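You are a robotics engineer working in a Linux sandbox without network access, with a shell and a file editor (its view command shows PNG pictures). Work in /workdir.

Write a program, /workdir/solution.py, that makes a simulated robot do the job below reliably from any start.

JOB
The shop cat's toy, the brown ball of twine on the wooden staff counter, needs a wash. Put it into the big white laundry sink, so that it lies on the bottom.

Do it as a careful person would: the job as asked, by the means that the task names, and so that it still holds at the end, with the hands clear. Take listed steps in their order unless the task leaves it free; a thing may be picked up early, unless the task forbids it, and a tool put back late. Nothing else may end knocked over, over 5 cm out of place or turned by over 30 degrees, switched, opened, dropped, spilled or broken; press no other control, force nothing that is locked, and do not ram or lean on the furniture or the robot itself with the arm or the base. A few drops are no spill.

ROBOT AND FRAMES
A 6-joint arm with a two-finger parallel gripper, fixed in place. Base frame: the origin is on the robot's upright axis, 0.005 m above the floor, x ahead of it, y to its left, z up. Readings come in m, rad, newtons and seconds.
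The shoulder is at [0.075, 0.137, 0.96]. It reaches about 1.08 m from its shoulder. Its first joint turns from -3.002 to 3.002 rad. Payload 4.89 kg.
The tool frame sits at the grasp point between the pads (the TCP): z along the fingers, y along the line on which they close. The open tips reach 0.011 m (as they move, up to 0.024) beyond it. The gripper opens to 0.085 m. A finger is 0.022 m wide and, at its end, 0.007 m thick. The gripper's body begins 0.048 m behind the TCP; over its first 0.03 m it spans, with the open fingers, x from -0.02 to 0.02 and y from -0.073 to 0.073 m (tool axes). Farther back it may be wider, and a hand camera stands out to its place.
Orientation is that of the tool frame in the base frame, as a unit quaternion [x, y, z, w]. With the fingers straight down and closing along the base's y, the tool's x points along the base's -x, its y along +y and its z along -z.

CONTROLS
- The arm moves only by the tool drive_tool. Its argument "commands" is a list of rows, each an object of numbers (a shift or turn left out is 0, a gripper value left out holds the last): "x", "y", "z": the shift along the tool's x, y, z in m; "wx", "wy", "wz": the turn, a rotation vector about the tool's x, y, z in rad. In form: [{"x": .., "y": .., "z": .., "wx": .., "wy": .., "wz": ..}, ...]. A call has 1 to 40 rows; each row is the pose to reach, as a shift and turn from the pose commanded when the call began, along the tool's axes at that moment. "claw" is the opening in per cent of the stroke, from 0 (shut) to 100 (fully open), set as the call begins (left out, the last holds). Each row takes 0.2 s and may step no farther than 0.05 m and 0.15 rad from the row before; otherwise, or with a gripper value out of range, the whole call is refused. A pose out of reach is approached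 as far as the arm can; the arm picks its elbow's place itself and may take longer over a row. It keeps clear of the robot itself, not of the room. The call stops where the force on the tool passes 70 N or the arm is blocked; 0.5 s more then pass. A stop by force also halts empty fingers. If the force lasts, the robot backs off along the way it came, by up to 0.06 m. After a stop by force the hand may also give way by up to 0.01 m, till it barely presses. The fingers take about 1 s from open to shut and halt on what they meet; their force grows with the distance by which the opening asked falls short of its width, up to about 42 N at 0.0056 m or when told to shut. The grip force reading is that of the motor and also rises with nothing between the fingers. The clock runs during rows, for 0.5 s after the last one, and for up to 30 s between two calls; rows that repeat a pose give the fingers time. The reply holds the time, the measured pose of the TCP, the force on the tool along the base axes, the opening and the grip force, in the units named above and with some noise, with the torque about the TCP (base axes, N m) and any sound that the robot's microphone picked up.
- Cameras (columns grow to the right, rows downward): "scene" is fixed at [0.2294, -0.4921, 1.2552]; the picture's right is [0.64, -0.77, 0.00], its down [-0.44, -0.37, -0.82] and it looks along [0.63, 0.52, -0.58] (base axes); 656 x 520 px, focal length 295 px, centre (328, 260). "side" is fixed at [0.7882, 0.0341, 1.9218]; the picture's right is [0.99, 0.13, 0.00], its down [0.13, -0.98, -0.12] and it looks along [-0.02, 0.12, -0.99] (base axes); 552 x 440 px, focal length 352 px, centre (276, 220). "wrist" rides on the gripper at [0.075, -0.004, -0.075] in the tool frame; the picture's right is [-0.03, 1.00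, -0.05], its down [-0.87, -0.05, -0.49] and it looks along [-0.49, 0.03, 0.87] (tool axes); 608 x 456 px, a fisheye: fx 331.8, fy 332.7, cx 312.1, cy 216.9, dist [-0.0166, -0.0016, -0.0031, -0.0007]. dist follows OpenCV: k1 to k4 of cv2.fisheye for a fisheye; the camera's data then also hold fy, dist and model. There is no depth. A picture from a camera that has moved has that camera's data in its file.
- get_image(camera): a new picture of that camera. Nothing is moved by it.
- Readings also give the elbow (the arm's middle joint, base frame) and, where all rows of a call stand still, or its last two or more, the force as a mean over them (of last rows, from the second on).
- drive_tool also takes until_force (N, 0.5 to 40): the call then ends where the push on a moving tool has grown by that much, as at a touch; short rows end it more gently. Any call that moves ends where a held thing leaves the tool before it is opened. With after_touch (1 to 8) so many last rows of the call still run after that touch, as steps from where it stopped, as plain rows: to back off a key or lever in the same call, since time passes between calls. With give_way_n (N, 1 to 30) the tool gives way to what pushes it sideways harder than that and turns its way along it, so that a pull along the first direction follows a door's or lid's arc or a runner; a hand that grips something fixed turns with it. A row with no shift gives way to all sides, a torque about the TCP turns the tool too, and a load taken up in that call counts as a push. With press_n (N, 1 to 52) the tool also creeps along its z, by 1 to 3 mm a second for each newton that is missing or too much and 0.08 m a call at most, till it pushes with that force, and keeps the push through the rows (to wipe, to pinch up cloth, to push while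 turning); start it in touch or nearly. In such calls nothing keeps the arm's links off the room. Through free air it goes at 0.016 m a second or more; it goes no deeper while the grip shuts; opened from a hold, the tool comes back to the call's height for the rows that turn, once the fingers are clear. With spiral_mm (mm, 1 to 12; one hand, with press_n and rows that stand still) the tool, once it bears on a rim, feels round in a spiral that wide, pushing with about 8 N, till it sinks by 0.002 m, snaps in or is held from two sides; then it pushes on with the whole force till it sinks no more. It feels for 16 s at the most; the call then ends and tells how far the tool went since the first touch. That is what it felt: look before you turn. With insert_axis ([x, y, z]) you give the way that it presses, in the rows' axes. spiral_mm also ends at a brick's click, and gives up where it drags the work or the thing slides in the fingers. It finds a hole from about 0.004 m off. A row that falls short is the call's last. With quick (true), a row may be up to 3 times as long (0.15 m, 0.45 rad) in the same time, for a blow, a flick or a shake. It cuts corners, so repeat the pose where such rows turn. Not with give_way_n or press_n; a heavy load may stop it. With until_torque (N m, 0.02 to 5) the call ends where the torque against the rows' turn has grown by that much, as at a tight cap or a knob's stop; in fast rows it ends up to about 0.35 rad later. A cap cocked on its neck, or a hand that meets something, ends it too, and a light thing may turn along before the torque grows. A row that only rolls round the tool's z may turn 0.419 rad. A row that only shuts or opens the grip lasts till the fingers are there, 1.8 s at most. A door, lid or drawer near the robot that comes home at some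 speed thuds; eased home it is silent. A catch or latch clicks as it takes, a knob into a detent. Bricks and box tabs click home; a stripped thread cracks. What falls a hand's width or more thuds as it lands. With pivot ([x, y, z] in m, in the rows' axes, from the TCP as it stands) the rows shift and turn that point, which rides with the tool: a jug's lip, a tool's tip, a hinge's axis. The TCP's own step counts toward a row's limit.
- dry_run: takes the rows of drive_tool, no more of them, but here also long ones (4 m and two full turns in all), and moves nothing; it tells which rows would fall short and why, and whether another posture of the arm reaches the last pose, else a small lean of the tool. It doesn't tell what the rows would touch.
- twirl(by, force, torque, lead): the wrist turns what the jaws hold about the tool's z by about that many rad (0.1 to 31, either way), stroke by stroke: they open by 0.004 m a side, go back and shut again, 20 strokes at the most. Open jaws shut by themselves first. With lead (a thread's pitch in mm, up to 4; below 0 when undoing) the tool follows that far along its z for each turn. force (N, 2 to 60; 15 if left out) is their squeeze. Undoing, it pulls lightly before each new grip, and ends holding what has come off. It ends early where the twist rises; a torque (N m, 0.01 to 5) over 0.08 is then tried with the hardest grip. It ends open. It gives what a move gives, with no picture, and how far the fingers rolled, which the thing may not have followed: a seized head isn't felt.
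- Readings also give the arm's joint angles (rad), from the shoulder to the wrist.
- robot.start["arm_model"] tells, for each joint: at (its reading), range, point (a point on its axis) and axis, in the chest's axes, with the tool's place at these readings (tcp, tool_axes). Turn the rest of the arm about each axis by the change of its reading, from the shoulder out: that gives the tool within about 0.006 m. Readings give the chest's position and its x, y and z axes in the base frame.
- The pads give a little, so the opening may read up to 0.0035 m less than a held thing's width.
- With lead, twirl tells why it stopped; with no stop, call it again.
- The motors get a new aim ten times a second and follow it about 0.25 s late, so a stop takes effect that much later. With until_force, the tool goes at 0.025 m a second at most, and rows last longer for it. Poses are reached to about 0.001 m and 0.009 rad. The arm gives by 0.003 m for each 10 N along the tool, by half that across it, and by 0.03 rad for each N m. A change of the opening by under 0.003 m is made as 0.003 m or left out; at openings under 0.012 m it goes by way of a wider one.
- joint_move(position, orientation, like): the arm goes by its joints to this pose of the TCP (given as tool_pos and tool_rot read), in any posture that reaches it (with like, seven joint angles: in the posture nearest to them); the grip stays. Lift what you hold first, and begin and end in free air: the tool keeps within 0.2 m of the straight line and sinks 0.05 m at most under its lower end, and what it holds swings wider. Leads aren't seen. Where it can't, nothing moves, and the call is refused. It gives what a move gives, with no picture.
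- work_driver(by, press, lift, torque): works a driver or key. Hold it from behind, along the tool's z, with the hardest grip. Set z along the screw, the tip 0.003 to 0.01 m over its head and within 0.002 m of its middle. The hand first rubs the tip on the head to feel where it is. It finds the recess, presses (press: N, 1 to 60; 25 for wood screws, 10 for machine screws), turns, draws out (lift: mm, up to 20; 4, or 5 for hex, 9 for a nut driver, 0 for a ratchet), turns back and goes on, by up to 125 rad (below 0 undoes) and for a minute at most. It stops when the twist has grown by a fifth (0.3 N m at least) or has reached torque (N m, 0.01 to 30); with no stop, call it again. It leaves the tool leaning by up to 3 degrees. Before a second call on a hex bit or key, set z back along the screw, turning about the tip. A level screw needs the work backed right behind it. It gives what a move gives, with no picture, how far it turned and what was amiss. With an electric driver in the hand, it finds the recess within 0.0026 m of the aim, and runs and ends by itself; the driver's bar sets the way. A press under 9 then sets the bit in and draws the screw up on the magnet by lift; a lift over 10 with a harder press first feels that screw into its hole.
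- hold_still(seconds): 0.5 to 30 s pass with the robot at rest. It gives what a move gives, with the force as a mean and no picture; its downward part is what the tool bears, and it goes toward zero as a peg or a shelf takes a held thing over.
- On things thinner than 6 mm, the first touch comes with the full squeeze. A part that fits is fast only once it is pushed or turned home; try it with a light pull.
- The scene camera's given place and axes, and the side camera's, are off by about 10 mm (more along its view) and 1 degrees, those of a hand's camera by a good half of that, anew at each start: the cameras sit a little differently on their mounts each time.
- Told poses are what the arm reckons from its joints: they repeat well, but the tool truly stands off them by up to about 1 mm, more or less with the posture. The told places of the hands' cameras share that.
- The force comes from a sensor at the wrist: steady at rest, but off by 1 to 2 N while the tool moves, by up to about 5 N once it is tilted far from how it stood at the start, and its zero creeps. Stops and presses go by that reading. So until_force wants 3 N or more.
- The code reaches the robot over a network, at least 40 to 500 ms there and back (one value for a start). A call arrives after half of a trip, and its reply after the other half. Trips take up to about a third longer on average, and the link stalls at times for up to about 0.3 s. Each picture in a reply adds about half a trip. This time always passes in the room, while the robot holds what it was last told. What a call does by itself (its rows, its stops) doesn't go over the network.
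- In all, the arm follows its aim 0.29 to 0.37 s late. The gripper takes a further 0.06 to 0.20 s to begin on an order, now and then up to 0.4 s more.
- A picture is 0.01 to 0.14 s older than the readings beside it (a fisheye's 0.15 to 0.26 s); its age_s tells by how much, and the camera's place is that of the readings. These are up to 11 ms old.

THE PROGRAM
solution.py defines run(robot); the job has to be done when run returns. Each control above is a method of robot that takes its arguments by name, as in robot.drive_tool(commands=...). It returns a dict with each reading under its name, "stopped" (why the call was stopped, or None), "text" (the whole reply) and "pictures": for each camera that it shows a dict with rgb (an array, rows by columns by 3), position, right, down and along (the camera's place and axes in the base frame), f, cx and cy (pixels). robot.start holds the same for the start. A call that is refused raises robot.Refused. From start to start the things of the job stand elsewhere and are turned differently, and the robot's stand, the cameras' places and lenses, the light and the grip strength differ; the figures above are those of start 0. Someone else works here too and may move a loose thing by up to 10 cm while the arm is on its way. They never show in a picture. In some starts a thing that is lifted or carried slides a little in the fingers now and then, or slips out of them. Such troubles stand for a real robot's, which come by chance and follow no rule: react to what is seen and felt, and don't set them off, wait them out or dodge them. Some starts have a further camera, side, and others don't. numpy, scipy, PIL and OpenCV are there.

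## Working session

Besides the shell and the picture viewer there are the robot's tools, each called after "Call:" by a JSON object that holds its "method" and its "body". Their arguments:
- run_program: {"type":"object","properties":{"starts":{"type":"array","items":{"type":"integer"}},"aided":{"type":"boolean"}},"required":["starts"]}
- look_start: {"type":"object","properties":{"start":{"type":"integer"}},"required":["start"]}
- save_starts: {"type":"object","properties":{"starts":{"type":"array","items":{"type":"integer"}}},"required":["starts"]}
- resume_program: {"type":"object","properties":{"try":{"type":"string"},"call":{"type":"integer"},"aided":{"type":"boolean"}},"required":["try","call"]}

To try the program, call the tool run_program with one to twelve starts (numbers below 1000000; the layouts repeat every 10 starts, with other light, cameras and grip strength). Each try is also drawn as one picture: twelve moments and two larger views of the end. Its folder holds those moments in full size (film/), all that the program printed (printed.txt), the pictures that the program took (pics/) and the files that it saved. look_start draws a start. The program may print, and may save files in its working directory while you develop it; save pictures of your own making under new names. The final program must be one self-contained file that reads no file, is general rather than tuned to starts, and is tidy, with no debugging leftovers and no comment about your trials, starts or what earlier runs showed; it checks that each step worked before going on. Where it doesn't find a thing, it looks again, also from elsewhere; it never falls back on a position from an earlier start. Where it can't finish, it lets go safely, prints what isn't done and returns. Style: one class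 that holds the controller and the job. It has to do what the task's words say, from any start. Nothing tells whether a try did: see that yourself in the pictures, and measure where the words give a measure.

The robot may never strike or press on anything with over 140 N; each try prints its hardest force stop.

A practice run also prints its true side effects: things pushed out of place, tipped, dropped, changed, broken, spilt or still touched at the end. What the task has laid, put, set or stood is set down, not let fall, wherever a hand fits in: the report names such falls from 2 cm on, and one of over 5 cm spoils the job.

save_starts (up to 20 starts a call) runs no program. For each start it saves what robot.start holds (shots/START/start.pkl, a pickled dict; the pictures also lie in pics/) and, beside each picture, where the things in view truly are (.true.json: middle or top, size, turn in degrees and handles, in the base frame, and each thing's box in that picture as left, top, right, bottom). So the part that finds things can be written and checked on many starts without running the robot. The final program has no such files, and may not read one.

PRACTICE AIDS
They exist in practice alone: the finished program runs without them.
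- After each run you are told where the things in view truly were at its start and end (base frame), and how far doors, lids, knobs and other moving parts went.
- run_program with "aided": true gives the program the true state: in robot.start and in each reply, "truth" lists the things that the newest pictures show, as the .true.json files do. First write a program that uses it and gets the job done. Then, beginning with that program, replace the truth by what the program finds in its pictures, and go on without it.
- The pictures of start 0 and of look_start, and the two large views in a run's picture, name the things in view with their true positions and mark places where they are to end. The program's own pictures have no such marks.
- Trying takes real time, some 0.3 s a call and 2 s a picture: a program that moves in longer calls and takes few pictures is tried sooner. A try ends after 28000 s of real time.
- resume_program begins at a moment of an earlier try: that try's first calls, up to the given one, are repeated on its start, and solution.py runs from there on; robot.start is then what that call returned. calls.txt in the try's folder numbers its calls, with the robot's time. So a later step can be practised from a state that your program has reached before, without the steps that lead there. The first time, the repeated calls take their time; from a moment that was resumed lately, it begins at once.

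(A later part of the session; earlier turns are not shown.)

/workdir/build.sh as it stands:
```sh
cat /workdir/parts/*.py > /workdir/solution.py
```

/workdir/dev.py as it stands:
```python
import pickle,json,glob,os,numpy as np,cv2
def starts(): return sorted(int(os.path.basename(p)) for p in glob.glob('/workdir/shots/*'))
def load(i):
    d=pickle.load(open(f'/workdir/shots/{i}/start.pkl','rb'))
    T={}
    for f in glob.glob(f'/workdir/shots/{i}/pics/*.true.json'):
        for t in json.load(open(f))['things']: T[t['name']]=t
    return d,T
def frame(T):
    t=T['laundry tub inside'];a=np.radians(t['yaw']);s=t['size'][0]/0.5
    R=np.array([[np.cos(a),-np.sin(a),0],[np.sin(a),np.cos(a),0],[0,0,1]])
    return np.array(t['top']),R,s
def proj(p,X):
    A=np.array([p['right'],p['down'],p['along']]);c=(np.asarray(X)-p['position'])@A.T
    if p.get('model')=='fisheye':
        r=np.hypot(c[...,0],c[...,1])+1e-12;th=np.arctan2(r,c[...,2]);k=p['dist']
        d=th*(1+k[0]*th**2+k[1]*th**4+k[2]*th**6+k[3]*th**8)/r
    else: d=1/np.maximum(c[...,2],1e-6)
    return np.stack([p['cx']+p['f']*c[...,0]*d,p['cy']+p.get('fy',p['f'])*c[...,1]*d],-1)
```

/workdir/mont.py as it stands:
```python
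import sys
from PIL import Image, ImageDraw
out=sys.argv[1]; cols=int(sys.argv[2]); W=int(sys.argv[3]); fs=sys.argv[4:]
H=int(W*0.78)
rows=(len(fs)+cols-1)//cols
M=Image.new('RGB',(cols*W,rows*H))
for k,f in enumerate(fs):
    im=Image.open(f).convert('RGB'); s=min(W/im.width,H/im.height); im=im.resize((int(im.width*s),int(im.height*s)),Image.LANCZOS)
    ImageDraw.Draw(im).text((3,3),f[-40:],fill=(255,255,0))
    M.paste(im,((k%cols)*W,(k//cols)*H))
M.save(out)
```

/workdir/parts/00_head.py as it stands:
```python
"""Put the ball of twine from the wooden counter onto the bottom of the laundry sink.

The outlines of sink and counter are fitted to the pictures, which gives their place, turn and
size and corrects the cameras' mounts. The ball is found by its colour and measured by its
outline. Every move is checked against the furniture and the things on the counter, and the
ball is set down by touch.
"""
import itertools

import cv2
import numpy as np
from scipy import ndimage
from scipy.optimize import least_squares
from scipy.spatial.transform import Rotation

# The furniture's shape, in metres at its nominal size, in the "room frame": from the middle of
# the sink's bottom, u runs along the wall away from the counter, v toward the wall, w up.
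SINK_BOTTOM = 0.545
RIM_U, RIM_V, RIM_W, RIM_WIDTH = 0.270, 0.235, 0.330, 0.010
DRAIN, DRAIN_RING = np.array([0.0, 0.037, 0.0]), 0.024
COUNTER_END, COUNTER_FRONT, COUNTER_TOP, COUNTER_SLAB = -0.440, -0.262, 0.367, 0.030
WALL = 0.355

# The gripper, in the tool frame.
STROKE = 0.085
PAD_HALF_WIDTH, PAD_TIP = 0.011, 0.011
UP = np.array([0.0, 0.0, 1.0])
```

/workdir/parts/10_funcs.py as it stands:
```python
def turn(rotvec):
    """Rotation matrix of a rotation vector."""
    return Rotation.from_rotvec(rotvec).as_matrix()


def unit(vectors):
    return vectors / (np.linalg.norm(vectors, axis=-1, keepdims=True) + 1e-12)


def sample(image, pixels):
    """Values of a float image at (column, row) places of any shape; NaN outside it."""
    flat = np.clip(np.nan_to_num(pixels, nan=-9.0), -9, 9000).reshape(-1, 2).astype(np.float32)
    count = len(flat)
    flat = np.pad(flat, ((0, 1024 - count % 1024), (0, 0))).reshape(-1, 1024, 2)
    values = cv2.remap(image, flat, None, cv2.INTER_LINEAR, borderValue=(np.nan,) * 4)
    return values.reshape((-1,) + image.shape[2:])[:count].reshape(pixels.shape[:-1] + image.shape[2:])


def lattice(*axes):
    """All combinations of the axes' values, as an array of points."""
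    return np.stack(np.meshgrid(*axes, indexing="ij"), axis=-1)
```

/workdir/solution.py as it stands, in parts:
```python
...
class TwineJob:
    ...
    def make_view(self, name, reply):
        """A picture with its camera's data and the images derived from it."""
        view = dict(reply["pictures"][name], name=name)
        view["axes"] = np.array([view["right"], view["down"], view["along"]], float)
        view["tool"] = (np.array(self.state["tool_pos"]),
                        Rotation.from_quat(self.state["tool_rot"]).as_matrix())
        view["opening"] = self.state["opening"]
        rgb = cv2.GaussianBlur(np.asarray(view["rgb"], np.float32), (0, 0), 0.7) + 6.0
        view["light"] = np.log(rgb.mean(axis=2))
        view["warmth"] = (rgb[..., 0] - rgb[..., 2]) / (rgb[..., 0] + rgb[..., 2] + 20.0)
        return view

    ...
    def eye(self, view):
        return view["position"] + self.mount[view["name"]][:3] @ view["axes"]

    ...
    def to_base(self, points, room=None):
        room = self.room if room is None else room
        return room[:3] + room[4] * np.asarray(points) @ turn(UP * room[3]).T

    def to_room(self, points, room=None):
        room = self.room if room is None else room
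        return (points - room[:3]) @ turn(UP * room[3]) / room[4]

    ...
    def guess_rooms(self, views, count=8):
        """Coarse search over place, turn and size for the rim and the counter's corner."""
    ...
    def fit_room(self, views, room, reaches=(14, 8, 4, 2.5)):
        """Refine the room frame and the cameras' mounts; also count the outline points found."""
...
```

```bash
cd /workdir; python3 - <<'E'
import re
s=open('parts/00_head.py').read()
i=s.index('SINK_BOTTOM =')
s=s[:i]+'''SINK_BOTTOM = 0.545  # above the base frame's origin
BASIN_U, BASIN_V = 0.245, 0.210
RIM_U, RIM_V, RIM_W, RIM_WIDTH = 0.273, 0.240, 0.310, 0.010
DRAIN, DRAIN_RING, DRAIN_FLANGE = np.array([0.0, 0.029, 0.006]), 0.0247, 0.042
COUNTER_END, COUNTER_FRONT, COUNTER_TOP, COUNTER_SLAB = -0.445, -0.263, 0.367, 0.033
WALL = 0.355
CLUTTER_HEIGHT = 0.115  # loose things on the counter are no taller than this
FURNITURE = np.array([  # boxes: lowest and highest corner
    [[-3.0, COUNTER_FRONT, -1.0], [COUNTER_END, WALL, COUNTER_TOP]],  # counter
    [[-0.28, -0.247, -0.05], [0.28, WALL, 0.0]],  # sink: bottom
    [[-0.28, -0.247, 0.0], [0.28, -BASIN_V, 0.32]],  # sink: front
    [[-0.28, BASIN_V, 0.0], [0.28, WALL, 0.34]],  # sink: back and ledge
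    [[-0.28, -0.247, 0.0], [-BASIN_U, WALL, 0.32]],  # sink: left
    [[BASIN_U, -0.247, 0.0], [0.28, WALL, 0.32]],  # sink: right
    [[-0.09, 0.22, 0.3], [0.09, WALL, 0.67]],  # tap
    [[-0.19, 0.09, 0.52], [0.19, WALL, 0.67]],  # the sweep of its spout
    [[-3.0, -0.01, 0.88], [-0.43, WALL, 2.0]],  # wall cabinet
    [[0.41, 0.08, 0.77], [3.0, WALL, 2.0]],  # shelf
    [[0.41, -0.34, -1.0], [3.0, WALL, 0.33]],  # washing machines
    [[-3.0, 0.04, COUNTER_TOP], [-0.88, WALL, 0.64]],  # kettle
    [[-3.0, -0.15, COUNTER_TOP], [-1.15, WALL, 0.70]],  # microwave
    [[-3.0, WALL, -1.0], [3.0, 1.0, 2.0]],  # wall
])
CLUTTER = np.array([[[-3.0, COUNTER_FRONT, 0.0], [COUNTER_END, WALL, COUNTER_TOP + CLUTTER_HEIGHT]]])

# The ball is a barrel: nominal radius, and half height and end radius as parts of the radius.
BALL_RADIUS, BALL_HALF_HEIGHT, BALL_END = 0.035, 0.78, 0.68

# The arm: link lengths, and offsets along the shoulder's axis.
UPPER_ARM, FOREARM, WRIST_LINK, HAND = 0.425, 0.392, 0.100, 0.242
UPPER_ARM_OFFSET, FOREARM_OFFSET, WRIST_OFFSET = 0.138, 0.007, 0.134
JOINT_RANGE = np.array([[-2.2, -0.3, 0.3, -1.0, 0.5, -3.0], [2.2, 1.9, 2.3, 4.0, 2.6, 3.0]])

# The open gripper and its camera in the tool frame; spheres are x, y, z and radius.
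STROKE = 0.0853
PAD_HALF_WIDTH, PAD_TIP = 0.011, 0.0105
GRIPPER = np.array(
    [[x, side * y, z, radius] for side in (-1, 1) for x, y, z, radius in (
        (-0.006, 0.046, 0.008, 0.006), (0.006, 0.046, 0.008, 0.006),
        (-0.005, 0.048, -0.004, 0.007), (0.005, 0.048, -0.004, 0.007),
        (0.0, 0.048, -0.018, 0.011), (0.0, 0.052, -0.034, 0.015),
        (0.0, 0.056, -0.050, 0.019), (0.0, 0.052, -0.072, 0.022), (0.0, 0.040, -0.095, 0.026))]
    + [[0.0, 0.0, -0.080, 0.032], [0.0, 0.0, -0.110, 0.042],
       [0.052, 0.0, -0.105, 0.020], [0.085, 0.0, -0.088, 0.034]])

UP = np.array([0.0, 0.0, 1.0])


'''
open('parts/00_head.py','w').write(s)
E
cat > parts/20_class.py <<'E'
class TwineJob:
    """Sees, plans and drives the arm. A pose is a pair: the TCP's position and the tool's axes."""

    def __init__(self, robot):
        self.robot = robot
        self.state = robot.start
        self.aim = self.pose()  # the pose last commanded
        self.shoulder = np.add(robot.start["chest position"], robot.start["arm_model"]["point"][0])
        self.mount = {name: np.zeros(6) for name in robot.start["pictures"]}  # shift and turn
        self.room = None  # x, y, z, yaw and scale of the room frame
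        self.free_space = None  # distances to the loose things around the ball
        wrist = robot.start["pictures"]["wrist"]
        self.camera_place = (wrist["position"] - self.aim[0]) @ self.aim[1]
        self.camera_axes = np.array([wrist["right"], wrist["down"], wrist["along"]]) @ self.aim[1]

E
cat > parts/60_arm.py <<'E'
    # ---------------------------------------------------------------------- arm

    def pose(self):
        return np.array(self.state["tool_pos"]), Rotation.from_quat(self.state["tool_rot"]).as_matrix()

    def solve_joints(self, positions, axes):
        """The six joint angles, elbow up, for an array of poses; NaN where out of reach."""
        fingers = axes[..., 2]
        wrist = positions - HAND * fingers - self.shoulder
        with np.errstate(invalid="ignore"):
            pan = (np.arctan2(wrist[..., 1], wrist[..., 0])
                   - np.arcsin(WRIST_OFFSET / np.hypot(wrist[..., 0], wrist[..., 1])))
            ahead = np.stack([np.cos(pan), np.sin(pan), 0 * pan], axis=-1)
            aside = np.cross(UP, ahead)
            link = unit(np.cross(fingers, aside))
            out, up = dot(wrist - WRIST_LINK * link, ahead), (wrist - WRIST_LINK * link)[..., 2]
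            elbow = np.arccos((out ** 2 + up ** 2 - UPPER_ARM ** 2 - FOREARM ** 2) / (2 * UPPER_ARM * FOREARM))
            swing = np.arccos(dot(fingers, aside))
        lift = np.arctan2(out, up) - np.arctan2(FOREARM * np.sin(elbow), UPPER_ARM + FOREARM * np.cos(elbow))
        pitch = lift + elbow + np.arctan2(link[..., 2], dot(link, ahead))
        roll = np.arctan2(dot(axes[..., 1], link), -dot(axes[..., 0], link))
        return np.stack([pan, lift, elbow, pitch, swing, roll], axis=-1)

    def skeleton(self, joints):
        """For rows of joint angles: the tool's poses, and the links as (end, end, radius)."""
        pan, lift, elbow, pitch, swing, roll = joints.T[..., None]
        ahead = np.hstack([np.cos(pan), np.sin(pan), 0 * pan])
        aside = np.cross(UP, ahead)
        knee = self.shoulder + UPPER_ARM * (np.sin(lift) * ahead + np.cos(lift) * UP)
        cuff = knee + FOREARM * (np.sin(lift + elbow) * ahead + np.cos(lift + elbow) * UP)
        link = np.cos(lift + elbow - pitch) * ahead - np.sin(lift + elbow - pitch) * UP
        wrist = cuff + WRIST_OFFSET * aside + WRIST_LINK * link
        z = np.cos(swing) * aside + np.sin(swing) * np.cross(aside, link)
        x = -np.cos(roll) * link - np.sin(roll) * np.cross(z, link)
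        links = [(self.shoulder + UPPER_ARM_OFFSET * aside, knee + UPPER_ARM_OFFSET * aside, 0.06),
                 (knee, knee + 0.15 * aside, 0.065),
                 (knee + FOREARM_OFFSET * aside, cuff + FOREARM_OFFSET * aside, 0.048),
                 (cuff - 0.015 * aside, cuff + WRIST_OFFSET * aside, 0.046),
                 (wrist - (WRIST_LINK + 0.02) * link, wrist, 0.046),
                 (wrist - 0.02 * z, wrist + 0.11 * z, 0.044)]
        return wrist + HAND * z, np.stack([x, np.cross(z, x), z], axis=-1), links

    def spheres(self, joints):
        """Centres and radii of spheres that cover the gripper (first) and the arm."""
        positions, axes, links = self.skeleton(joints)
        centres = [positions[:, None] + np.einsum("nij,kj->nki", axes, GRIPPER[:, :3])]
        centres += [np.linspace(start, end, 8, axis=1) for start, end, _ in links]
        return np.hstack(centres), np.concatenate([GRIPPER[:, 3], np.repeat([link[2] for link in links], 8)])

    def gaps(self, centres, radii, boxes):
        """Distance from each sphere to the nearest box."""
        points = self.to_room(centres)
        nearest = np.full(points.shape[:-1], np.inf)
        for low, high in boxes:
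            beyond = np.maximum(low - points, points - high)
            distance = np.linalg.norm(np.maximum(beyond, 0), axis=-1) + np.minimum(beyond.max(axis=-1), 0)
            nearest = np.minimum(nearest, distance)
        return nearest * self.room[4] - radii

    def clearance(self, joints):
        """For rows of joint angles: the gap to the furniture and all that may be on the counter."""
        return self.gaps(*self.spheres(joints), np.vstack([FURNITURE, CLUTTER])).min(axis=1)

    @staticmethod
    def within_range(joints):
        return np.all((joints >= JOINT_RANGE[0]) & (joints <= JOINT_RANGE[1]), axis=-1)

    def route(self, goal, margin=0.035):
        """Joint angles along a clear way to the goal's, direct or by one detour; None if there is none."""
        start = self.solve_joints(*self.aim)
        needed = min(margin, self.clearance(np.array([start, goal])).min() - 0.004)
        position, axes, _ = self.skeleton(np.linspace(start, goal, 5))
        inward = unit((self.shoulder - position) * [1, 1, 0])
        detours = sorted(itertools.product((0, 0.07, 0.15, 0.3), (0, 0.04, 0.1, 0.2, -0.05)), key=np.linalg.norm)
        vias = np.vstack([self.solve_joints(position + back * inward + up * UP, axes)[[2, 1, 3, 0, 4]]
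                          for back, up in detours])
        for via in [(start + goal) / 2, *vias[self.within_range(vias)]]:
            way = np.vstack([np.linspace(start, via, 100), np.linspace(via, goal, 100)])
            if self.clearance(way[::3]).min() >= needed:
                return way
        return None

    def drive(self, poses, **options):
        """Run through the poses, one row each. Tells whether the arm went all the way."""
        for first in range(0, len(poses), 40):
            part = poses[first:first + 40]
            origin, frame = self.aim
            rows = [dict(zip(("x", "y", "z", "wx", "wy", "wz"),
                             map(float, [*(position - origin) @ frame,
                                         *Rotation.from_matrix(frame.T @ axes).as_rotvec()])))
                    for position, axes in part]
            self.state = self.robot.drive_tool(commands=rows, **options)
            position, axes = self.pose()
            miss = np.linalg.norm(position - part[-1][0])
            twist = Rotation.from_matrix(axes.T @ part[-1][1]).magnitude()
            print('drive', len(rows), options, 'miss', (position - part[-1][0]).round(4), round(twist, 4), self.state['text'].replace('\n', ' | ') if self.state['stopped'] else [self.state[k] for k in ('t', 'contact_force', 'opening', 'grasp_force')])  # DEV
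            self.aim = part[-1] if miss < 0.001 and twist < 0.008 else (position, axes)
            if self.state["stopped"] or miss > 0.015:
                return False
        return True

    def travel(self, way, step=0.04):
        """Follow a way of joint angles at about `step` a row, easing in and out."""
        positions, axes, _ = self.skeleton(way)
        turns = Rotation.from_matrix(axes[:-1].transpose(0, 2, 1) @ axes[1:]).magnitude()
        effort = np.maximum(np.linalg.norm(np.diff(positions, axis=0), axis=1) / step, turns / 0.13)
        effort = np.concatenate([[0], np.cumsum(effort + 1e-9)])
        count = int(effort[-1]) + 3
        pace = np.minimum(np.minimum(np.arange(count, 0, -1), np.arange(1, count + 1)), 3)
        marks = effort[-1] * np.cumsum(pace) / pace.sum()
        positions, axes, _ = self.skeleton(np.column_stack([np.interp(marks, effort, q) for q in way.T]))
        return self.drive(list(zip(positions, axes)))

    def slide(self, target, step=0.025, **options):
        """Move the TCP in a straight line, keeping the tool's axes."""
        origin, axes = self.aim
        count = int(np.linalg.norm(target - origin) / step) + 1
        return self.drive([(point, axes) for point in np.linspace(origin, target, count + 1)[1:]], **options)

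    def set_claw(self, opening):
        self.drive([self.aim] * 6, claw=float(np.clip(100 * opening / STROKE, 0, 100)))

    def take_view(self, name):
        return self.make_view(name, self.robot.get_image(camera=name))

    def look_at(self, target, earlier=(), distances=(0.28, 0.36)):
        """Take a wrist picture of the target, from another side than the earlier views."""
        bearing, lean, roll, distance = lattice(
            np.radians(np.arange(0, 360, 30)), np.radians([12, 25, 38]),
            np.radians(np.arange(0, 360, 30)), distances).reshape(-1, 4).T
        camera = Rotation.from_euler("ZYZ", np.column_stack([bearing, np.pi - lean, roll])).as_matrix()
        axes = camera @ self.camera_axes
        joints = self.solve_joints(target - distance[:, None] * camera[..., 2] - axes @ self.camera_place, axes)
        cost = 0.1 * np.abs(joints - self.solve_joints(*self.aim)) @ [1, 1, 1, 1, 1, 0.6] + 1 + axes[:, 2, 2]
        if earlier:
            seen_along = unit(target - np.array([self.eye(view) for view in earlier]))
            cost -= 1.5 * np.minimum(np.arccos(np.clip(camera[..., 2] @ seen_along.T, -1, 1)).min(axis=1), 0.9)
        usable = np.flatnonzero(self.within_range(joints))
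        usable = usable[self.clearance(joints[usable]) > 0.04]
        for index in usable[np.argsort(cost[usable])][:20]:
            way = self.route(joints[index])
            if way is not None:
                if not self.travel(way):
                    raise RuntimeError("the arm was stopped on its way to a viewpoint")
                self.state = self.robot.hold_still(seconds=0.5)
                return self.take_view("wrist")
        return None

E
cat >> parts/10_funcs.py <<'E'
def dot(a, b):
    return np.sum(a * b, axis=-1)


E
cat > parts/80_job.py <<'E'
    def run(self):
        import pickle
        log = []
        get = self.robot.get_image
        def take(name):
            r = get(camera=name)
            log.append((name, r, self.state)); pickle.dump((self.robot.start, log), open('log.pkl', 'wb'))
            for t in r.get('truth', []):
                if t['name'].startswith('ball'): self.true = t; print('true', t)
            return self.make_view(name, r)
        self.take_view = take
        self.true = [t for t in self.robot.start['truth'] if t['name'].startswith('ball')][0]
        views = [self.make_view(n, self.robot.start) for n in self.mount]
        fits = [self.fit_room(views, g) for g in self.guess_rooms(views)]
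        self.room, self.mount, _ = max(fits, key=lambda f: sum(c.sum() for c in f[2].values()))
        print(self.room)
        views.append(self.look_at(self.to_base([-0.1, 0, 0.2]), distances=(0.55, 0.62)))
        near = []
        near.append(self.look_at(self.to_base([-0.62, 0.02, COUNTER_TOP]), distances=(0.42, 0.48)))
        for k in range(2):
            near.append(self.look_at(np.array(self.true['centre']), near))
        self.room, self.mount, _ = self.fit_room(views + near, self.room)
        print(self.room, self.mount)
        c = np.array(self.true['centre'])
        yaw, pitch = lattice(np.radians(np.arange(0, 360, 10)), np.radians(np.arange(-60, 61, 5))).reshape(-1, 2).T
        axes = Rotation.from_euler("ZY", np.column_stack([yaw, np.pi + pitch])).as_matrix()
        back = 0.11 * UP - 0.05 * axes[..., 2]
        j0, j1 = self.solve_joints(c + 0 * back, axes), self.solve_joints(c + back, axes)
        ok = self.within_range(j0) & self.within_range(j1)
        ok[ok] = self.gaps(*self.spheres(j0[ok]), FURNITURE)[:, 18:].min(axis=1) > 0.03
        cost = np.abs(pitch) + np.abs(axes[..., 1] @ turn(UP * self.room[3])[:, 1]) + 0.02 * np.abs(j0[:, 5]) + 100 * ~ok
        i = cost.argmin(); print('grasp', np.degrees([yaw[i], pitch[i]]), j0[i], j1[i])
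        self.travel(self.route(j1[i])); self.state = self.robot.hold_still(seconds=0.5); print(self.state['text'], self.solve_joints(*self.pose()))
        print(take('wrist').keys(), log[-1][1].keys(), log[-1][1]['text'])
        c = np.array(self.true['centre'])
        self.slide(c + back[i]); self.slide(c + 0.4 * back[i]); self.state = self.robot.hold_still(seconds=0.5); take('wrist'); take('scene')
        c = np.array(self.true['centre'])
        self.slide(c + 0.4 * back[i])
        self.slide(c, until_force=6); take('wrist')
        self.set_claw(0); take('wrist')
        self.slide(c + back[i]); take('wrist')
        ax = axes[np.isclose(pitch, pitch[i])]
        spots = self.to_base(lattice(np.arange(-0.15, 0.16, 0.05), np.arange(-0.12, 0.1, 0.03), [0.03]).reshape(-1, 3))
        spots = spots[np.linalg.norm((spots - self.to_base(DRAIN))[:, :2], axis=1) > 0.085]
        P, A = np.repeat(spots, len(ax), 0), np.tile(ax, (len(spots), 1, 1))
        gap = np.full(len(P), 1.0)
        for h in np.linspace(0, 0.38, 8):
            j = self.solve_joints(P + h * UP, A)
            gap = np.minimum(gap, np.where(self.within_range(j), self.gaps(*self.spheres(j), np.delete(FURNITURE, 1, 0)).min(axis=1), -1))
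        k = (np.minimum(gap, 0.07) - 0.005 * np.abs(j[:, 5] - j1[i, 5])).argmax(); print('place', self.to_room(P[k]), gap[k], gap.max(), j[k], self.solve_joints(P[k], A[k]))
        if gap[k] < 0.01: return
        self.travel(self.route(j[k], 0.06), 0.03); take('wrist')
        self.slide(P[k] + 0.04 * UP); take('wrist')
        self.slide(P[k] - 0.03 * UP, step=0.003, until_force=4)
        print(self.robot.hold_still(seconds=0.5)['text'])
        self.set_claw(STROKE); take('wrist')
        self.slide(P[k] + 0.1 * UP); take('wrist')
        self.slide(P[k] + 0.38 * UP); self.state = self.robot.hold_still(seconds=0.5); take('wrist')


def run(robot):
    TwineJob(robot).run()
E
sh build.sh; python3 - <<'E'
import types
from dev import *
import solution as S
np.set_printoptions(precision=3,suppress=True,linewidth=200)
for i in (0,1,8,11):
    d,T=load(i);J=S.TwineJob(types.SimpleNamespace(start=d));q=J.solve_joints(*J.aim);print(q,d['joint angles']);p,a,_=J.skeleton(q[None]);print(p-J.aim[0],np.abs(a-J.aim[1]).max())
E
```

```text
[-0.112 -0.019  1.666  1.647  1.571 -0.114] [-0.112, -0.019, 0.0, 1.665, 1.648, 1.571, -0.113]
[[ 0. -0.  0.]] 2.220446049250313e-16
[ 0.806 -0.298  1.465  1.169  1.572  0.806] [0.806, -0.298, 0.0, 1.466, 1.169, 1.571, 0.806]
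[[0. 0. 0.]] 3.3306690738754696e-16
[-1.317 -0.324  1.459  1.138  1.569 -1.311] [-1.316, -0.323, 0.0, 1.459, 1.138, 1.569, -1.309]
[[ 0. -0.  0.]] 3.3306690738754696e-16
[ 1.534 -0.173  1.286  1.115  1.571  1.536] [1.534, -0.173, 0.0, 1.286, 1.114, 1.571, 1.538]
[[0. 0. 0.]] 5.551115123125783e-16
```

Call:
{"method": "run_program", "body": {"starts": [0,3], "aided": true}}

```text
start 0: the program ran to its end; ended at 77 s after 40 calls; force stops 0; side effects: none; picture: runs/003_start0/film.png
truly, at the start (base frame, m): ball of twine middle [0.829, 0.52, 0.891], turned -55.0 degrees; laundry tub inside top [0.768, -0.121, 0.515], turned -94.0 degrees
truly, at the end (base frame, m): ball of twine middle [0.715, -0.022, 0.541], turned 154.0 degrees; laundry tub inside top [0.768, -0.121, 0.515], turned -94.0 degrees; tap spout middle [0.98, -0.134, 1.063], turned to 0.0 degrees (shut 0.0, open 60.0); hot tap middle [1.057, -0.079, 0.875], turned to -0.0 degrees (shut 0.0, open 85.0); plug middle [1.06, 0.075, 0.82], turned -82.0 degrees; cold tap middle [1.05, -0.199, 0.875], turned to -0.0 degrees (shut 0.0, open 85.0)
truly, parts that move: tap spout turns from 0 (shut) to 60 (open) degrees: 0 at the start, 0 to 0 on the way, 0 at the end; kettle switch turns from 0 (shut) to 14 (open) degrees: 0 at the start, 0 to 0 on the way, 0 at the end; kettle lid turns from 0 (shut) to 82 (open) degrees: -0 at the start, -0 to -0 on the way, -0 at the end; hot tap turns from 0 (shut) to 85 (open) degrees: -0 at the start, -0 to -0 on the way, -0 at the end; cold tap turns from 0 (shut) to 85 (open) degrees: -0 at the start, -0 to -0 on the way, -0 at the end
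0.024387338887792667 0.024387338887792667 [-0.15789052  0.62960959  1.27226584  1.62639055  1.78795481  2.49032247] [-0.15789052  1.19368651  1.33396901  2.25217064  1.78795481  2.49032247]
drive 23 {} miss [ 0.0011 -0.0004  0.0011] 0.0094 [57.5, [-0.4, -0.3, -1.2], 0.0543, 35.4]
true {'name': 'ball of twine', 'centre': [0.718, -0.023, 0.92], 'size': [0.067, 0.067, 0.053], 'yaw': 154.0, 'tilt': 4, 'foot_top_z': [0.89, 0.949]}
drive 14 {} miss [0.0001 0.0015 0.    ] 0.0 [61.5, [0.1, -0.8, -1.3], 0.0543, 35.7]
true {'name': 'ball of twine', 'centre': [0.716, -0.021, 0.578], 'size': [0.067, 0.067, 0.053], 'yaw': 154.0, 'tilt': 4, 'foot_top_z': [0.549, 0.608]}
drive 24 {'until_force': 4} miss [-0.001   0.0013  0.0342] 0.002 t: 65.5 | tool_pos: [0.7166, -0.0204, 0.5458] | tool_rot: [0.95, 0.258, -0.169, 0.047] | contact_force: [-0.5, -1.1, -0.9] | wrist_torque: [0.15, -0.09, -0.05] | opening: 0.0543 | grasp_force: 36.0 | joint angles: [-0.154, 1.185, 0.0, 1.342, 2.25, 1.794, 2.489] | elbow: [0.45, -0.0531, 1.1199] | joints allow a turn about the tool's z of: [0.524, -5.411] | chest position: [-0.0001, 0.0001, 0.9601] | chest axes: [[1.0, 0.0, 0.0], [0.0, 1.0, 0.0], [0.0, 0.0, 1.0]] | stopped in row 15: the force on the tool changed by as much as was asked; the commanded pose now lies on the row's line, as far along as the tool got
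t: 66.7
tool_pos: [0.7167, -0.0205, 0.5461]
tool_rot: [0.95, 0.258, -0.169, 0.047]
contact_force: [-0.6, -0.8, -0.9]
mean force: [-0.42, -0.93, -1.02]
wrist_torque: [0.12, -0.1, -0.02]
opening: 0.0543
grasp_force: 35.5
joint angles: [-0.154, 1.183, 0.0, 1.342, 2.25, 1.794, 2.489]
elbow: [0.45, -0.0531, 1.1199]
chest position: [-0.0001, 0.0001, 0.9601]
chest axes: [[1.0, 0.0, 0.0], [0.0, 1.0, 0.0], [0.0, 0.0, 1.0]]
drive 6 {'claw': 99.99999999999999} miss [ 0.0007 -0.0005 -0.0001] 0.0 [69.4, [-0.5, -1.1, 0.6], 0.0853, 0.0]
true {'name': 'ball of twine', 'centre': [0.715, -0.022, 0.541], 'size': [0.067, 0.067, 0.053], 'yaw': 154.0, 'tilt': 0, 'foot_top_z': [0.515, 0.567]}
drive 4 {} miss [ 0.0005 -0.0006 -0.0005] 0.0 [71.4, [-0.7, -0.8, 0.8], 0.0853, 0.1]
true {'name': 'ball of twine', 'centre': [0.715, -0.022, 0.541], 'size': [0.067, 0.067, 0.053], 'yaw': 154.0, 'tilt': 0, 'foot_top_z': [0.515, 0.567]}
drive 12 {} miss [ 0.0006 -0.0009 -0.0004] 0.0 [75.0, [-0.5, -0.9, 0.3], 0.0853, 0.1]
true {'name': 'ball of twine', 'centre': [0.715, -0.022, 0.541], 'size': [0.067, 0.067, 0.053], 'yaw': 154.0, 'tilt': 0, 'foot_top_z': [0.515, 0.567]}

start 3: the program ran to its end; ended at 97 s after 40 calls; force stops 0; side effects: none; picture: runs/003_start3/film.png
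truly, at the start (base frame, m): ball of twine middle [0.976, -0.481, 0.972], turned -161.0 degrees; laundry tub inside top [0.436, -0.635, 0.565], turned -138.0 degrees
truly, at the end (base frame, m): ball of twine middle [1.003, -0.428, 0.972], turned -160.0 degrees; laundry tub inside top [0.436, -0.635, 0.565], turned -138.0 degrees; tap spout middle [0.591, -0.806, 1.162], turned to 0.0 degrees (shut 0.0, open 60.0); plug middle [0.802, -0.717, 0.898], turned 171.0 degrees; hot tap middle [0.693, -0.821, 0.957], turned to 0.0 degrees (shut 0.0, open 85.0)
truly, parts that move: tap spout turns from 0 (shut) to 60 (open) degrees: 0 at the start, 0 to 0 on the way, 0 at the end; hot tap turns from 0 (shut) to 85 (open) degrees: 0 at the start, 0 to 0 on the way, 0 at the end
]}
place [-0.15 -0.12  0.03] 0.015038256766390853 0.015038256766390853 [-1.12628247  0.70781353  1.040784    0.98164338  1.38106545  0.19324121] [-1.12628247  1.18615921  1.20196063  1.62116569  1.38106545  0.19324121]
drive 33 {} miss [0.0002 0.0006 0.0002] 0.0046 [72.4, [-0.5, -2.0, 0.1], 0.0, 31.5]
true {'name': 'ball of twine', 'centre': [1.003, -0.428, 0.972], 'size': [0.07, 0.07, 0.053], 'yaw': -160.0, 'tilt': 0, 'foot_top_z': [0.946, 0.999]}
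drive 14 {} miss [0.0002 0.0006 0.0005] 0.005 [76.9, [-0.7, -2.6, 0.4], 0.0, 30.8]
true {'name': 'ball of twine', 'centre': [1.003, -0.428, 0.972], 'size': [0.07, 0.07, 0.053], 'yaw': -160.0, 'tilt': 0, 'foot_top_z': [0.946, 0.999]}
drive 24 {'until_force': 4} miss [0.0008 0.0004 0.0264] 0.0044 t: 82.0 | tool_pos: [0.468, -0.4363, 0.5895] | tool_rot: [0.593, 0.708, 0.248, -0.293] | contact_force: [-0.8, -1.6, 1.1] | wrist_torque: [0.1, -0.1, -0.1] | opening: 0.0 | grasp_force: 31.3 | joint angles: [-1.126, 1.194, 0.0, 1.197, 1.623, 1.377, 0.19] | elbow: [0.2362, -0.354, 1.1171] | joints allow a turn about the tool's z of: [2.793, -3.142] | chest position: [0.0002, 0.0, 0.96] | chest axes: [[1.0, 0.0, 0.0], [0.0, 1.0, 0.0], [0.0, 0.0, 1.0]] | stopped in row 17: the force on the tool changed by as much as was asked; the commanded pose now lies on the row's line, as far along as the tool got
t: 83.5
tool_pos: [0.468, -0.4363, 0.5895]
tool_rot: [0.593, 0.708, 0.247, -0.292]
contact_force: [-1.0, -1.6, 0.9]
mean force: [-0.98, -1.52, 0.6]
wrist_torque: [0.09, -0.09, -0.1]
opening: 0.0
grasp_force: 31.1
joint angles: [-1.126, 1.192, 0.0, 1.199, 1.625, 1.377, 0.19]
elbow: [0.2362, -0.354, 1.1171]
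chest position: [0.0002, 0.0, 0.96]
chest axes: [[1.0, 0.0, 0.0], [0.0, 1.0, 0.0], [0.0, 0.0, 1.0]]
drive 6 {'claw': 99.99999999999999} miss [-0.0004  0.0001  0.0001] 0.0035 [86.9, [-0.3, -2.1, 0.7], 0.0847, 0.2]
true {'name': 'ball of twine', 'centre': [1.003, -0.428, 0.972], 'size': [0.07, 0.07, 0.053], 'yaw': -160.0, 'tilt': 0, 'foot_top_z': [0.946, 0.999]}
drive 5 {} miss [-0.0002  0.0005  0.0001] 0.0049 [89.8, [-1.4, -1.9, 0.3], 0.0847, 0.0]
true {'name': 'ball of twine', 'centre': [1.003, -0.428, 0.972], 'size': [0.07, 0.07, 0.053], 'yaw': -160.0, 'tilt': 0, 'foot_top_z': [0.946, 0.999]}
drive 12 {} miss [0.0006 0.0018 0.0009] 0.0073 [94.0, [-0.6, -1.7, -0.2], 0.0847, 0.1]
true {'name': 'ball of twine', 'centre': [1.003, -0.428, 0.972], 'size': [0.07, 0.07, 0.053], 'yaw': -160.0, 'tilt': 0, 'foot_top_z': [0.946, 0.999]}
```

```bash
cd /workdir; ls runs/003_start0 runs/003_start0/pics | head -60 | tr '\n' ' '; for s in 0 3; do echo; grep -E '^(drive|true|grasp|place|dict)' runs/003_start$s/printed.txt | sed "s/'name': 'ball of twine', //" | cut -c1-230 | head -27; done; python3 mont.py v/m.png 4 500 runs/003_start0/pics/*.png
```

```text
runs/003_start0: calls.txt film film.png log.pkl pics printed.txt solution.py  runs/003_start0/pics: 000_scene.json 000_scene.png 000_side.json 000_side.png 000_wrist.json 000_wrist.png 004_wrist.json 004_wrist.png 008_wrist.json 008_wrist.png 012_wrist.json 012_wrist.png 016_wrist.json 016_wrist.png 020_wrist.json 020_wrist.png 025_wrist.json 025_wrist.png 026_scene.json 026_scene.png 030_wrist.json 030_wrist.png 032_wrist.json 032_wrist.png 035_wrist.json 035_wrist.png 038_wrist.json 038_wrist.png 040_wrist.json 040_wrist.png 045_wrist.json 045_wrist.png 048_wrist.json 048_wrist.png 051_wrist.json 051_wrist.png 
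drive 5 {} miss [-0.     -0.0005 -0.    ] 0.0041 [8.6, [0.0, -0.3, 0.0], 0.0853, 0.0]
true {'centre': [0.829, 0.52, 0.891], 'size': [0.067, 0.067, 0.053], 'yaw': -55.0, 'tilt': 0, 'foot_top_z': [0.864, 0.917]}
drive 13 {} miss [ 0.0002  0.0003 -0.0002] 0.0027 [13.7, [0.4, -0.1, -0.4], 0.0853, 0.2]
true {'centre': [0.829, 0.52, 0.891], 'size': [0.067, 0.067, 0.053], 'yaw': -55.0, 'tilt': 0, 'foot_top_z': [0.864, 0.917]}
drive 22 {} miss [ 0.0007 -0.0001  0.0006] 0.0035 [20.6, [0.4, 0.3, -0.5], 0.0853, 0.1]
true {'centre': [0.829, 0.52, 0.891], 'size': [0.067, 0.067, 0.053], 'yaw': -55.0, 'tilt': 0, 'foot_top_z': [0.864, 0.917]}
drive 12 {} miss [ 0.0003 -0.0003  0.0001] 0.0031 [25.7, [-2.2, 0.4, 0.6], 0.0853, 0.0]
true {'centre': [0.829, 0.52, 0.891], 'size': [0.067, 0.067, 0.053], 'yaw': -55.0, 'tilt': 0, 'foot_top_z': [0.864, 0.917]}
grasp [  0. -20.] [0.4920222  1.06283227 0.71078133 2.08403831 1.73308118 0.46657485] [0.50168425 0.97755406 0.47230592 1.75876409 1.7360256  0.47590211]
drive 25 {} miss [ 0.0007 -0.0004  0.0004] 0.0029 [33.7, [0.5, 0.6, -0.7], 0.0853, 0.1]
grasp_force: 0.0
true {'centre': [0.829, 0.52, 0.891], 'size': [0.067, 0.067, 0.053], 'yaw': -55.0, 'tilt': 0, 'foot_top_z': [0.864, 0.917]}
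dict_keys(['position', 'right', 'down', 'along', 'f', 'cx', 'cy', 'fy', 'dist', 'model', 'age_s', 'rgb', 'name', 'axes', 'tool', 'opening', 'light', 'warmth']) dict_keys(['stopped', 'text', 'taken', 'truth', 'pictures']) taken
drive 1 {} miss [ 0.0008 -0.0004  0.0003] 0.0029 [36.4, [0.3, 0.7, -0.9], 0.0853, 0.2]
drive 4 {} miss [ 0.0006 -0.0005  0.    ] 0.0045 [38.1, [0.6, 0.6, -0.7], 0.0853, 0.0]
true {'centre': [0.819, 0.442, 0.891], 'size': [0.067, 0.067, 0.053], 'yaw': -59.0, 'tilt': 0, 'foot_top_z': [0.864, 0.917]}
true {'centre': [0.819, 0.442, 0.891], 'size': [0.067, 0.067, 0.053], 'yaw': -59.0, 'tilt': 0, 'foot_top_z': [0.864, 0.917]}
drive 4 {} miss [ 0.0007 -0.0005  0.0003] 0.0038 [41.6, [0.6, 1.2, -0.8], 0.0853, 0.1]
drive 3 {'until_force': 6} miss [ 0.0004 -0.0007  0.    ] 0.0048 [45.0, [0.2, 1.1, -0.7], 0.0853, 0.1]
true {'centre': [0.819, 0.442, 0.891], 'size': [0.067, 0.067, 0.053], 'yaw': -59.0, 'tilt': 0, 'foot_top_z': [0.864, 0.917]}
drive 6 {'claw': 0.0} miss [ 0.0002 -0.0002  0.0026] 0.0048 [48.1, [-1.1, -0.6, 2.9], 0.0551, 38.5]
true {'centre': [0.82, 0.441, 0.891], 'size': [0.067, 0.067, 0.053], 'yaw': -59.0, 'tilt': 0, 'foot_top_z': [0.864, 0.917]}
drive 7 {} miss [ 0.0006 -0.0002 -0.0028] 0.0 [50.8, [0.1, 1.0, -3.3], 0.0551, 37.7]
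true {'centre': [0.804, 0.442, 1.043], 'size': [0.067, 0.067, 0.053], 'yaw': -59.0, 'tilt': 0, 'foot_top_z': [1.016, 1.069]}
place [-0.1  -0.06  0.03] 0.024387338887792667 0.024387338887792667 [-0.15789052  0.62960959  1.27226584  1.62639055  1.78795481  2.49032247] [-0.15789052  1.19368651  1.33396901  2.25217064  1.78795481  2.49032247]
drive 23 {} miss [ 0.0011 -0.0004  0.0011] 0.0094 [57.5, [-0.4, -0.3, -1.2], 0.0543, 35.4]
true {'centre': [0.718, -0.023, 0.92], 'size': [0.067, 0.067, 0.053], 'yaw': 154.0, 'tilt': 4, 'foot_top_z': [0.89, 0.949]}

drive 16 {} miss [-0.0002 -0.0009  0.0006] 0.0034 [11.2, [0.1, 0.4, 0.2], 0.0851, 0.0]
true {'centre': [0.976, -0.481, 0.972], 'size': [0.07, 0.07, 0.053], 'yaw': -161.0, 'tilt': 0, 'foot_top_z': [0.946, 0.999]}
drive 12 {} miss [ 0.0003  0.0008 -0.0007] 0.0035 [16.7, [-1.7, -0.5, 0.0], 0.0851, 0.1]
true {'centre': [0.976, -0.481, 0.972], 'size': [0.07, 0.07, 0.053], 'yaw': -161.0, 'tilt': 0, 'foot_top_z': [0.946, 0.999]}
drive 14 {} miss [ 0.0001 -0.0003 -0.    ] 0.0034 [22.9, [-2.4, 0.6, -0.1], 0.0851, 0.1]
true {'centre': [0.976, -0.481, 0.972], 'size': [0.07, 0.07, 0.053], 'yaw': -161.0, 'tilt': 0, 'foot_top_z': [0.946, 0.999]}
drive 33 {} miss [0.0001 0.0002 0.0005] 0.0064 [32.8, [-2.9, 0.7, -0.5], 0.0851, 0.0]
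true {'centre': [0.976, -0.481, 0.972], 'size': [0.07, 0.07, 0.053], 'yaw': -161.0, 'tilt': 0, 'foot_top_z': [0.946, 0.999]}
grasp [130.  45.] [-0.56280255  1.25653453  0.3582023   2.3757468   1.78811911 -2.91894776] [-0.54989852  1.09063467  0.31785389  2.16738946  1.79700862 -2.90935927]
drive 40 {} miss [-0.0007  0.0001  0.0009] 0.0084 [44.6, [-2.4, 0.9, 0.6], 0.0851, 0.1]
grasp_force: 0.0
true {'centre': [0.976, -0.481, 0.972], 'size': [0.07, 0.07, 0.053], 'yaw': -161.0, 'tilt': 0, 'foot_top_z': [0.946, 0.999]}
dict_keys(['position', 'right', 'down', 'along', 'f', 'cx', 'cy', 'fy', 'dist', 'model', 'age_s', 'rgb', 'name', 'axes', 'tool', 'opening', 'light', 'warmth']) dict_keys(['stopped', 'text', 'taken', 'truth', 'pictures']) taken
drive 1 {} miss [ 0.0003 -0.0003 -0.0009] 0.0028 [48.0, [-2.1, 1.2, 0.1], 0.0851, 0.0]
drive 4 {} miss [-0.      0.0003 -0.0007] 0.0028 [49.9, [-2.0, 2.0, 0.3], 0.0851, 0.1]
true {'centre': [1.003, -0.428, 0.972], 'size': [0.07, 0.07, 0.053], 'yaw': -160.0, 'tilt': 0, 'foot_top_z': [0.946, 0.999]}
true {'centre': [1.003, -0.428, 0.972], 'size': [0.07, 0.07, 0.053], 'yaw': -160.0, 'tilt': 0, 'foot_top_z': [0.946, 0.999]}
drive 3 {} miss [ 0.0008  0.0003 -0.0007] 0.0028 [54.4, [-2.2, 1.0, 0.2], 0.0851, 0.1]
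drive 3 {'until_force': 6} miss [-0.0077  0.0108  0.0565] 0.0045 t: 55.9 | tool_pos: [0.9953, -0.4172, 1.0285] | tool_rot: [0.838, -0.388, 0.347, 0.162] | contact_force: [-2.3, 1.1, -0.1] | wrist_torque: [-0.14, -0.22, 0.17] | ope
true {'centre': [1.003, -0.428, 0.972], 'size': [0.07, 0.07, 0.053], 'yaw': -160.0, 'tilt': 0, 'foot_top_z': [0.946, 0.999]}
drive 6 {'claw': 0.0} miss [-0.0003 -0.0001 -0.0004] 0.0028 [60.0, [-1.9, 1.8, 0.1], 0.0, 30.6]
true {'centre': [1.003, -0.428, 0.972], 'size': [0.07, 0.07, 0.053], 'yaw': -160.0, 'tilt': 0, 'foot_top_z': [0.946, 0.999]}
drive 4 {} miss [-0.0007 -0.0004 -0.0009] 0.0028 [62.8, [-2.0, 0.9, -0.5], 0.0, 31.2]
true {'centre': [1.003, -0.428, 0.972], 'size': [0.07, 0.07, 0.053], 'yaw': -160.0, 'tilt': 0, 'foot_top_z': [0.946, 0.999]}
place [-0.15 -0.12  0.03] 0.015038256766390853 0.015038256766390853 [-1.12628247  0.70781353  1.040784    0.98164338  1.38106545  0.19324121] [-1.12628247  1.18615921  1.20196063  1.62116569  1.38106545  0.19324121]
drive 33 {} miss [0.0002 0.0006 0.0002] 0.0046 [72.4, [-0.5, -2.0, 0.1], 0.0, 31.5]
true {'centre': [1.003, -0.428, 0.972], 'size': [0.07, 0.07, 0.053], 'yaw': -160.0, 'tilt': 0, 'foot_top_z': [0.946, 0.999]}
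```

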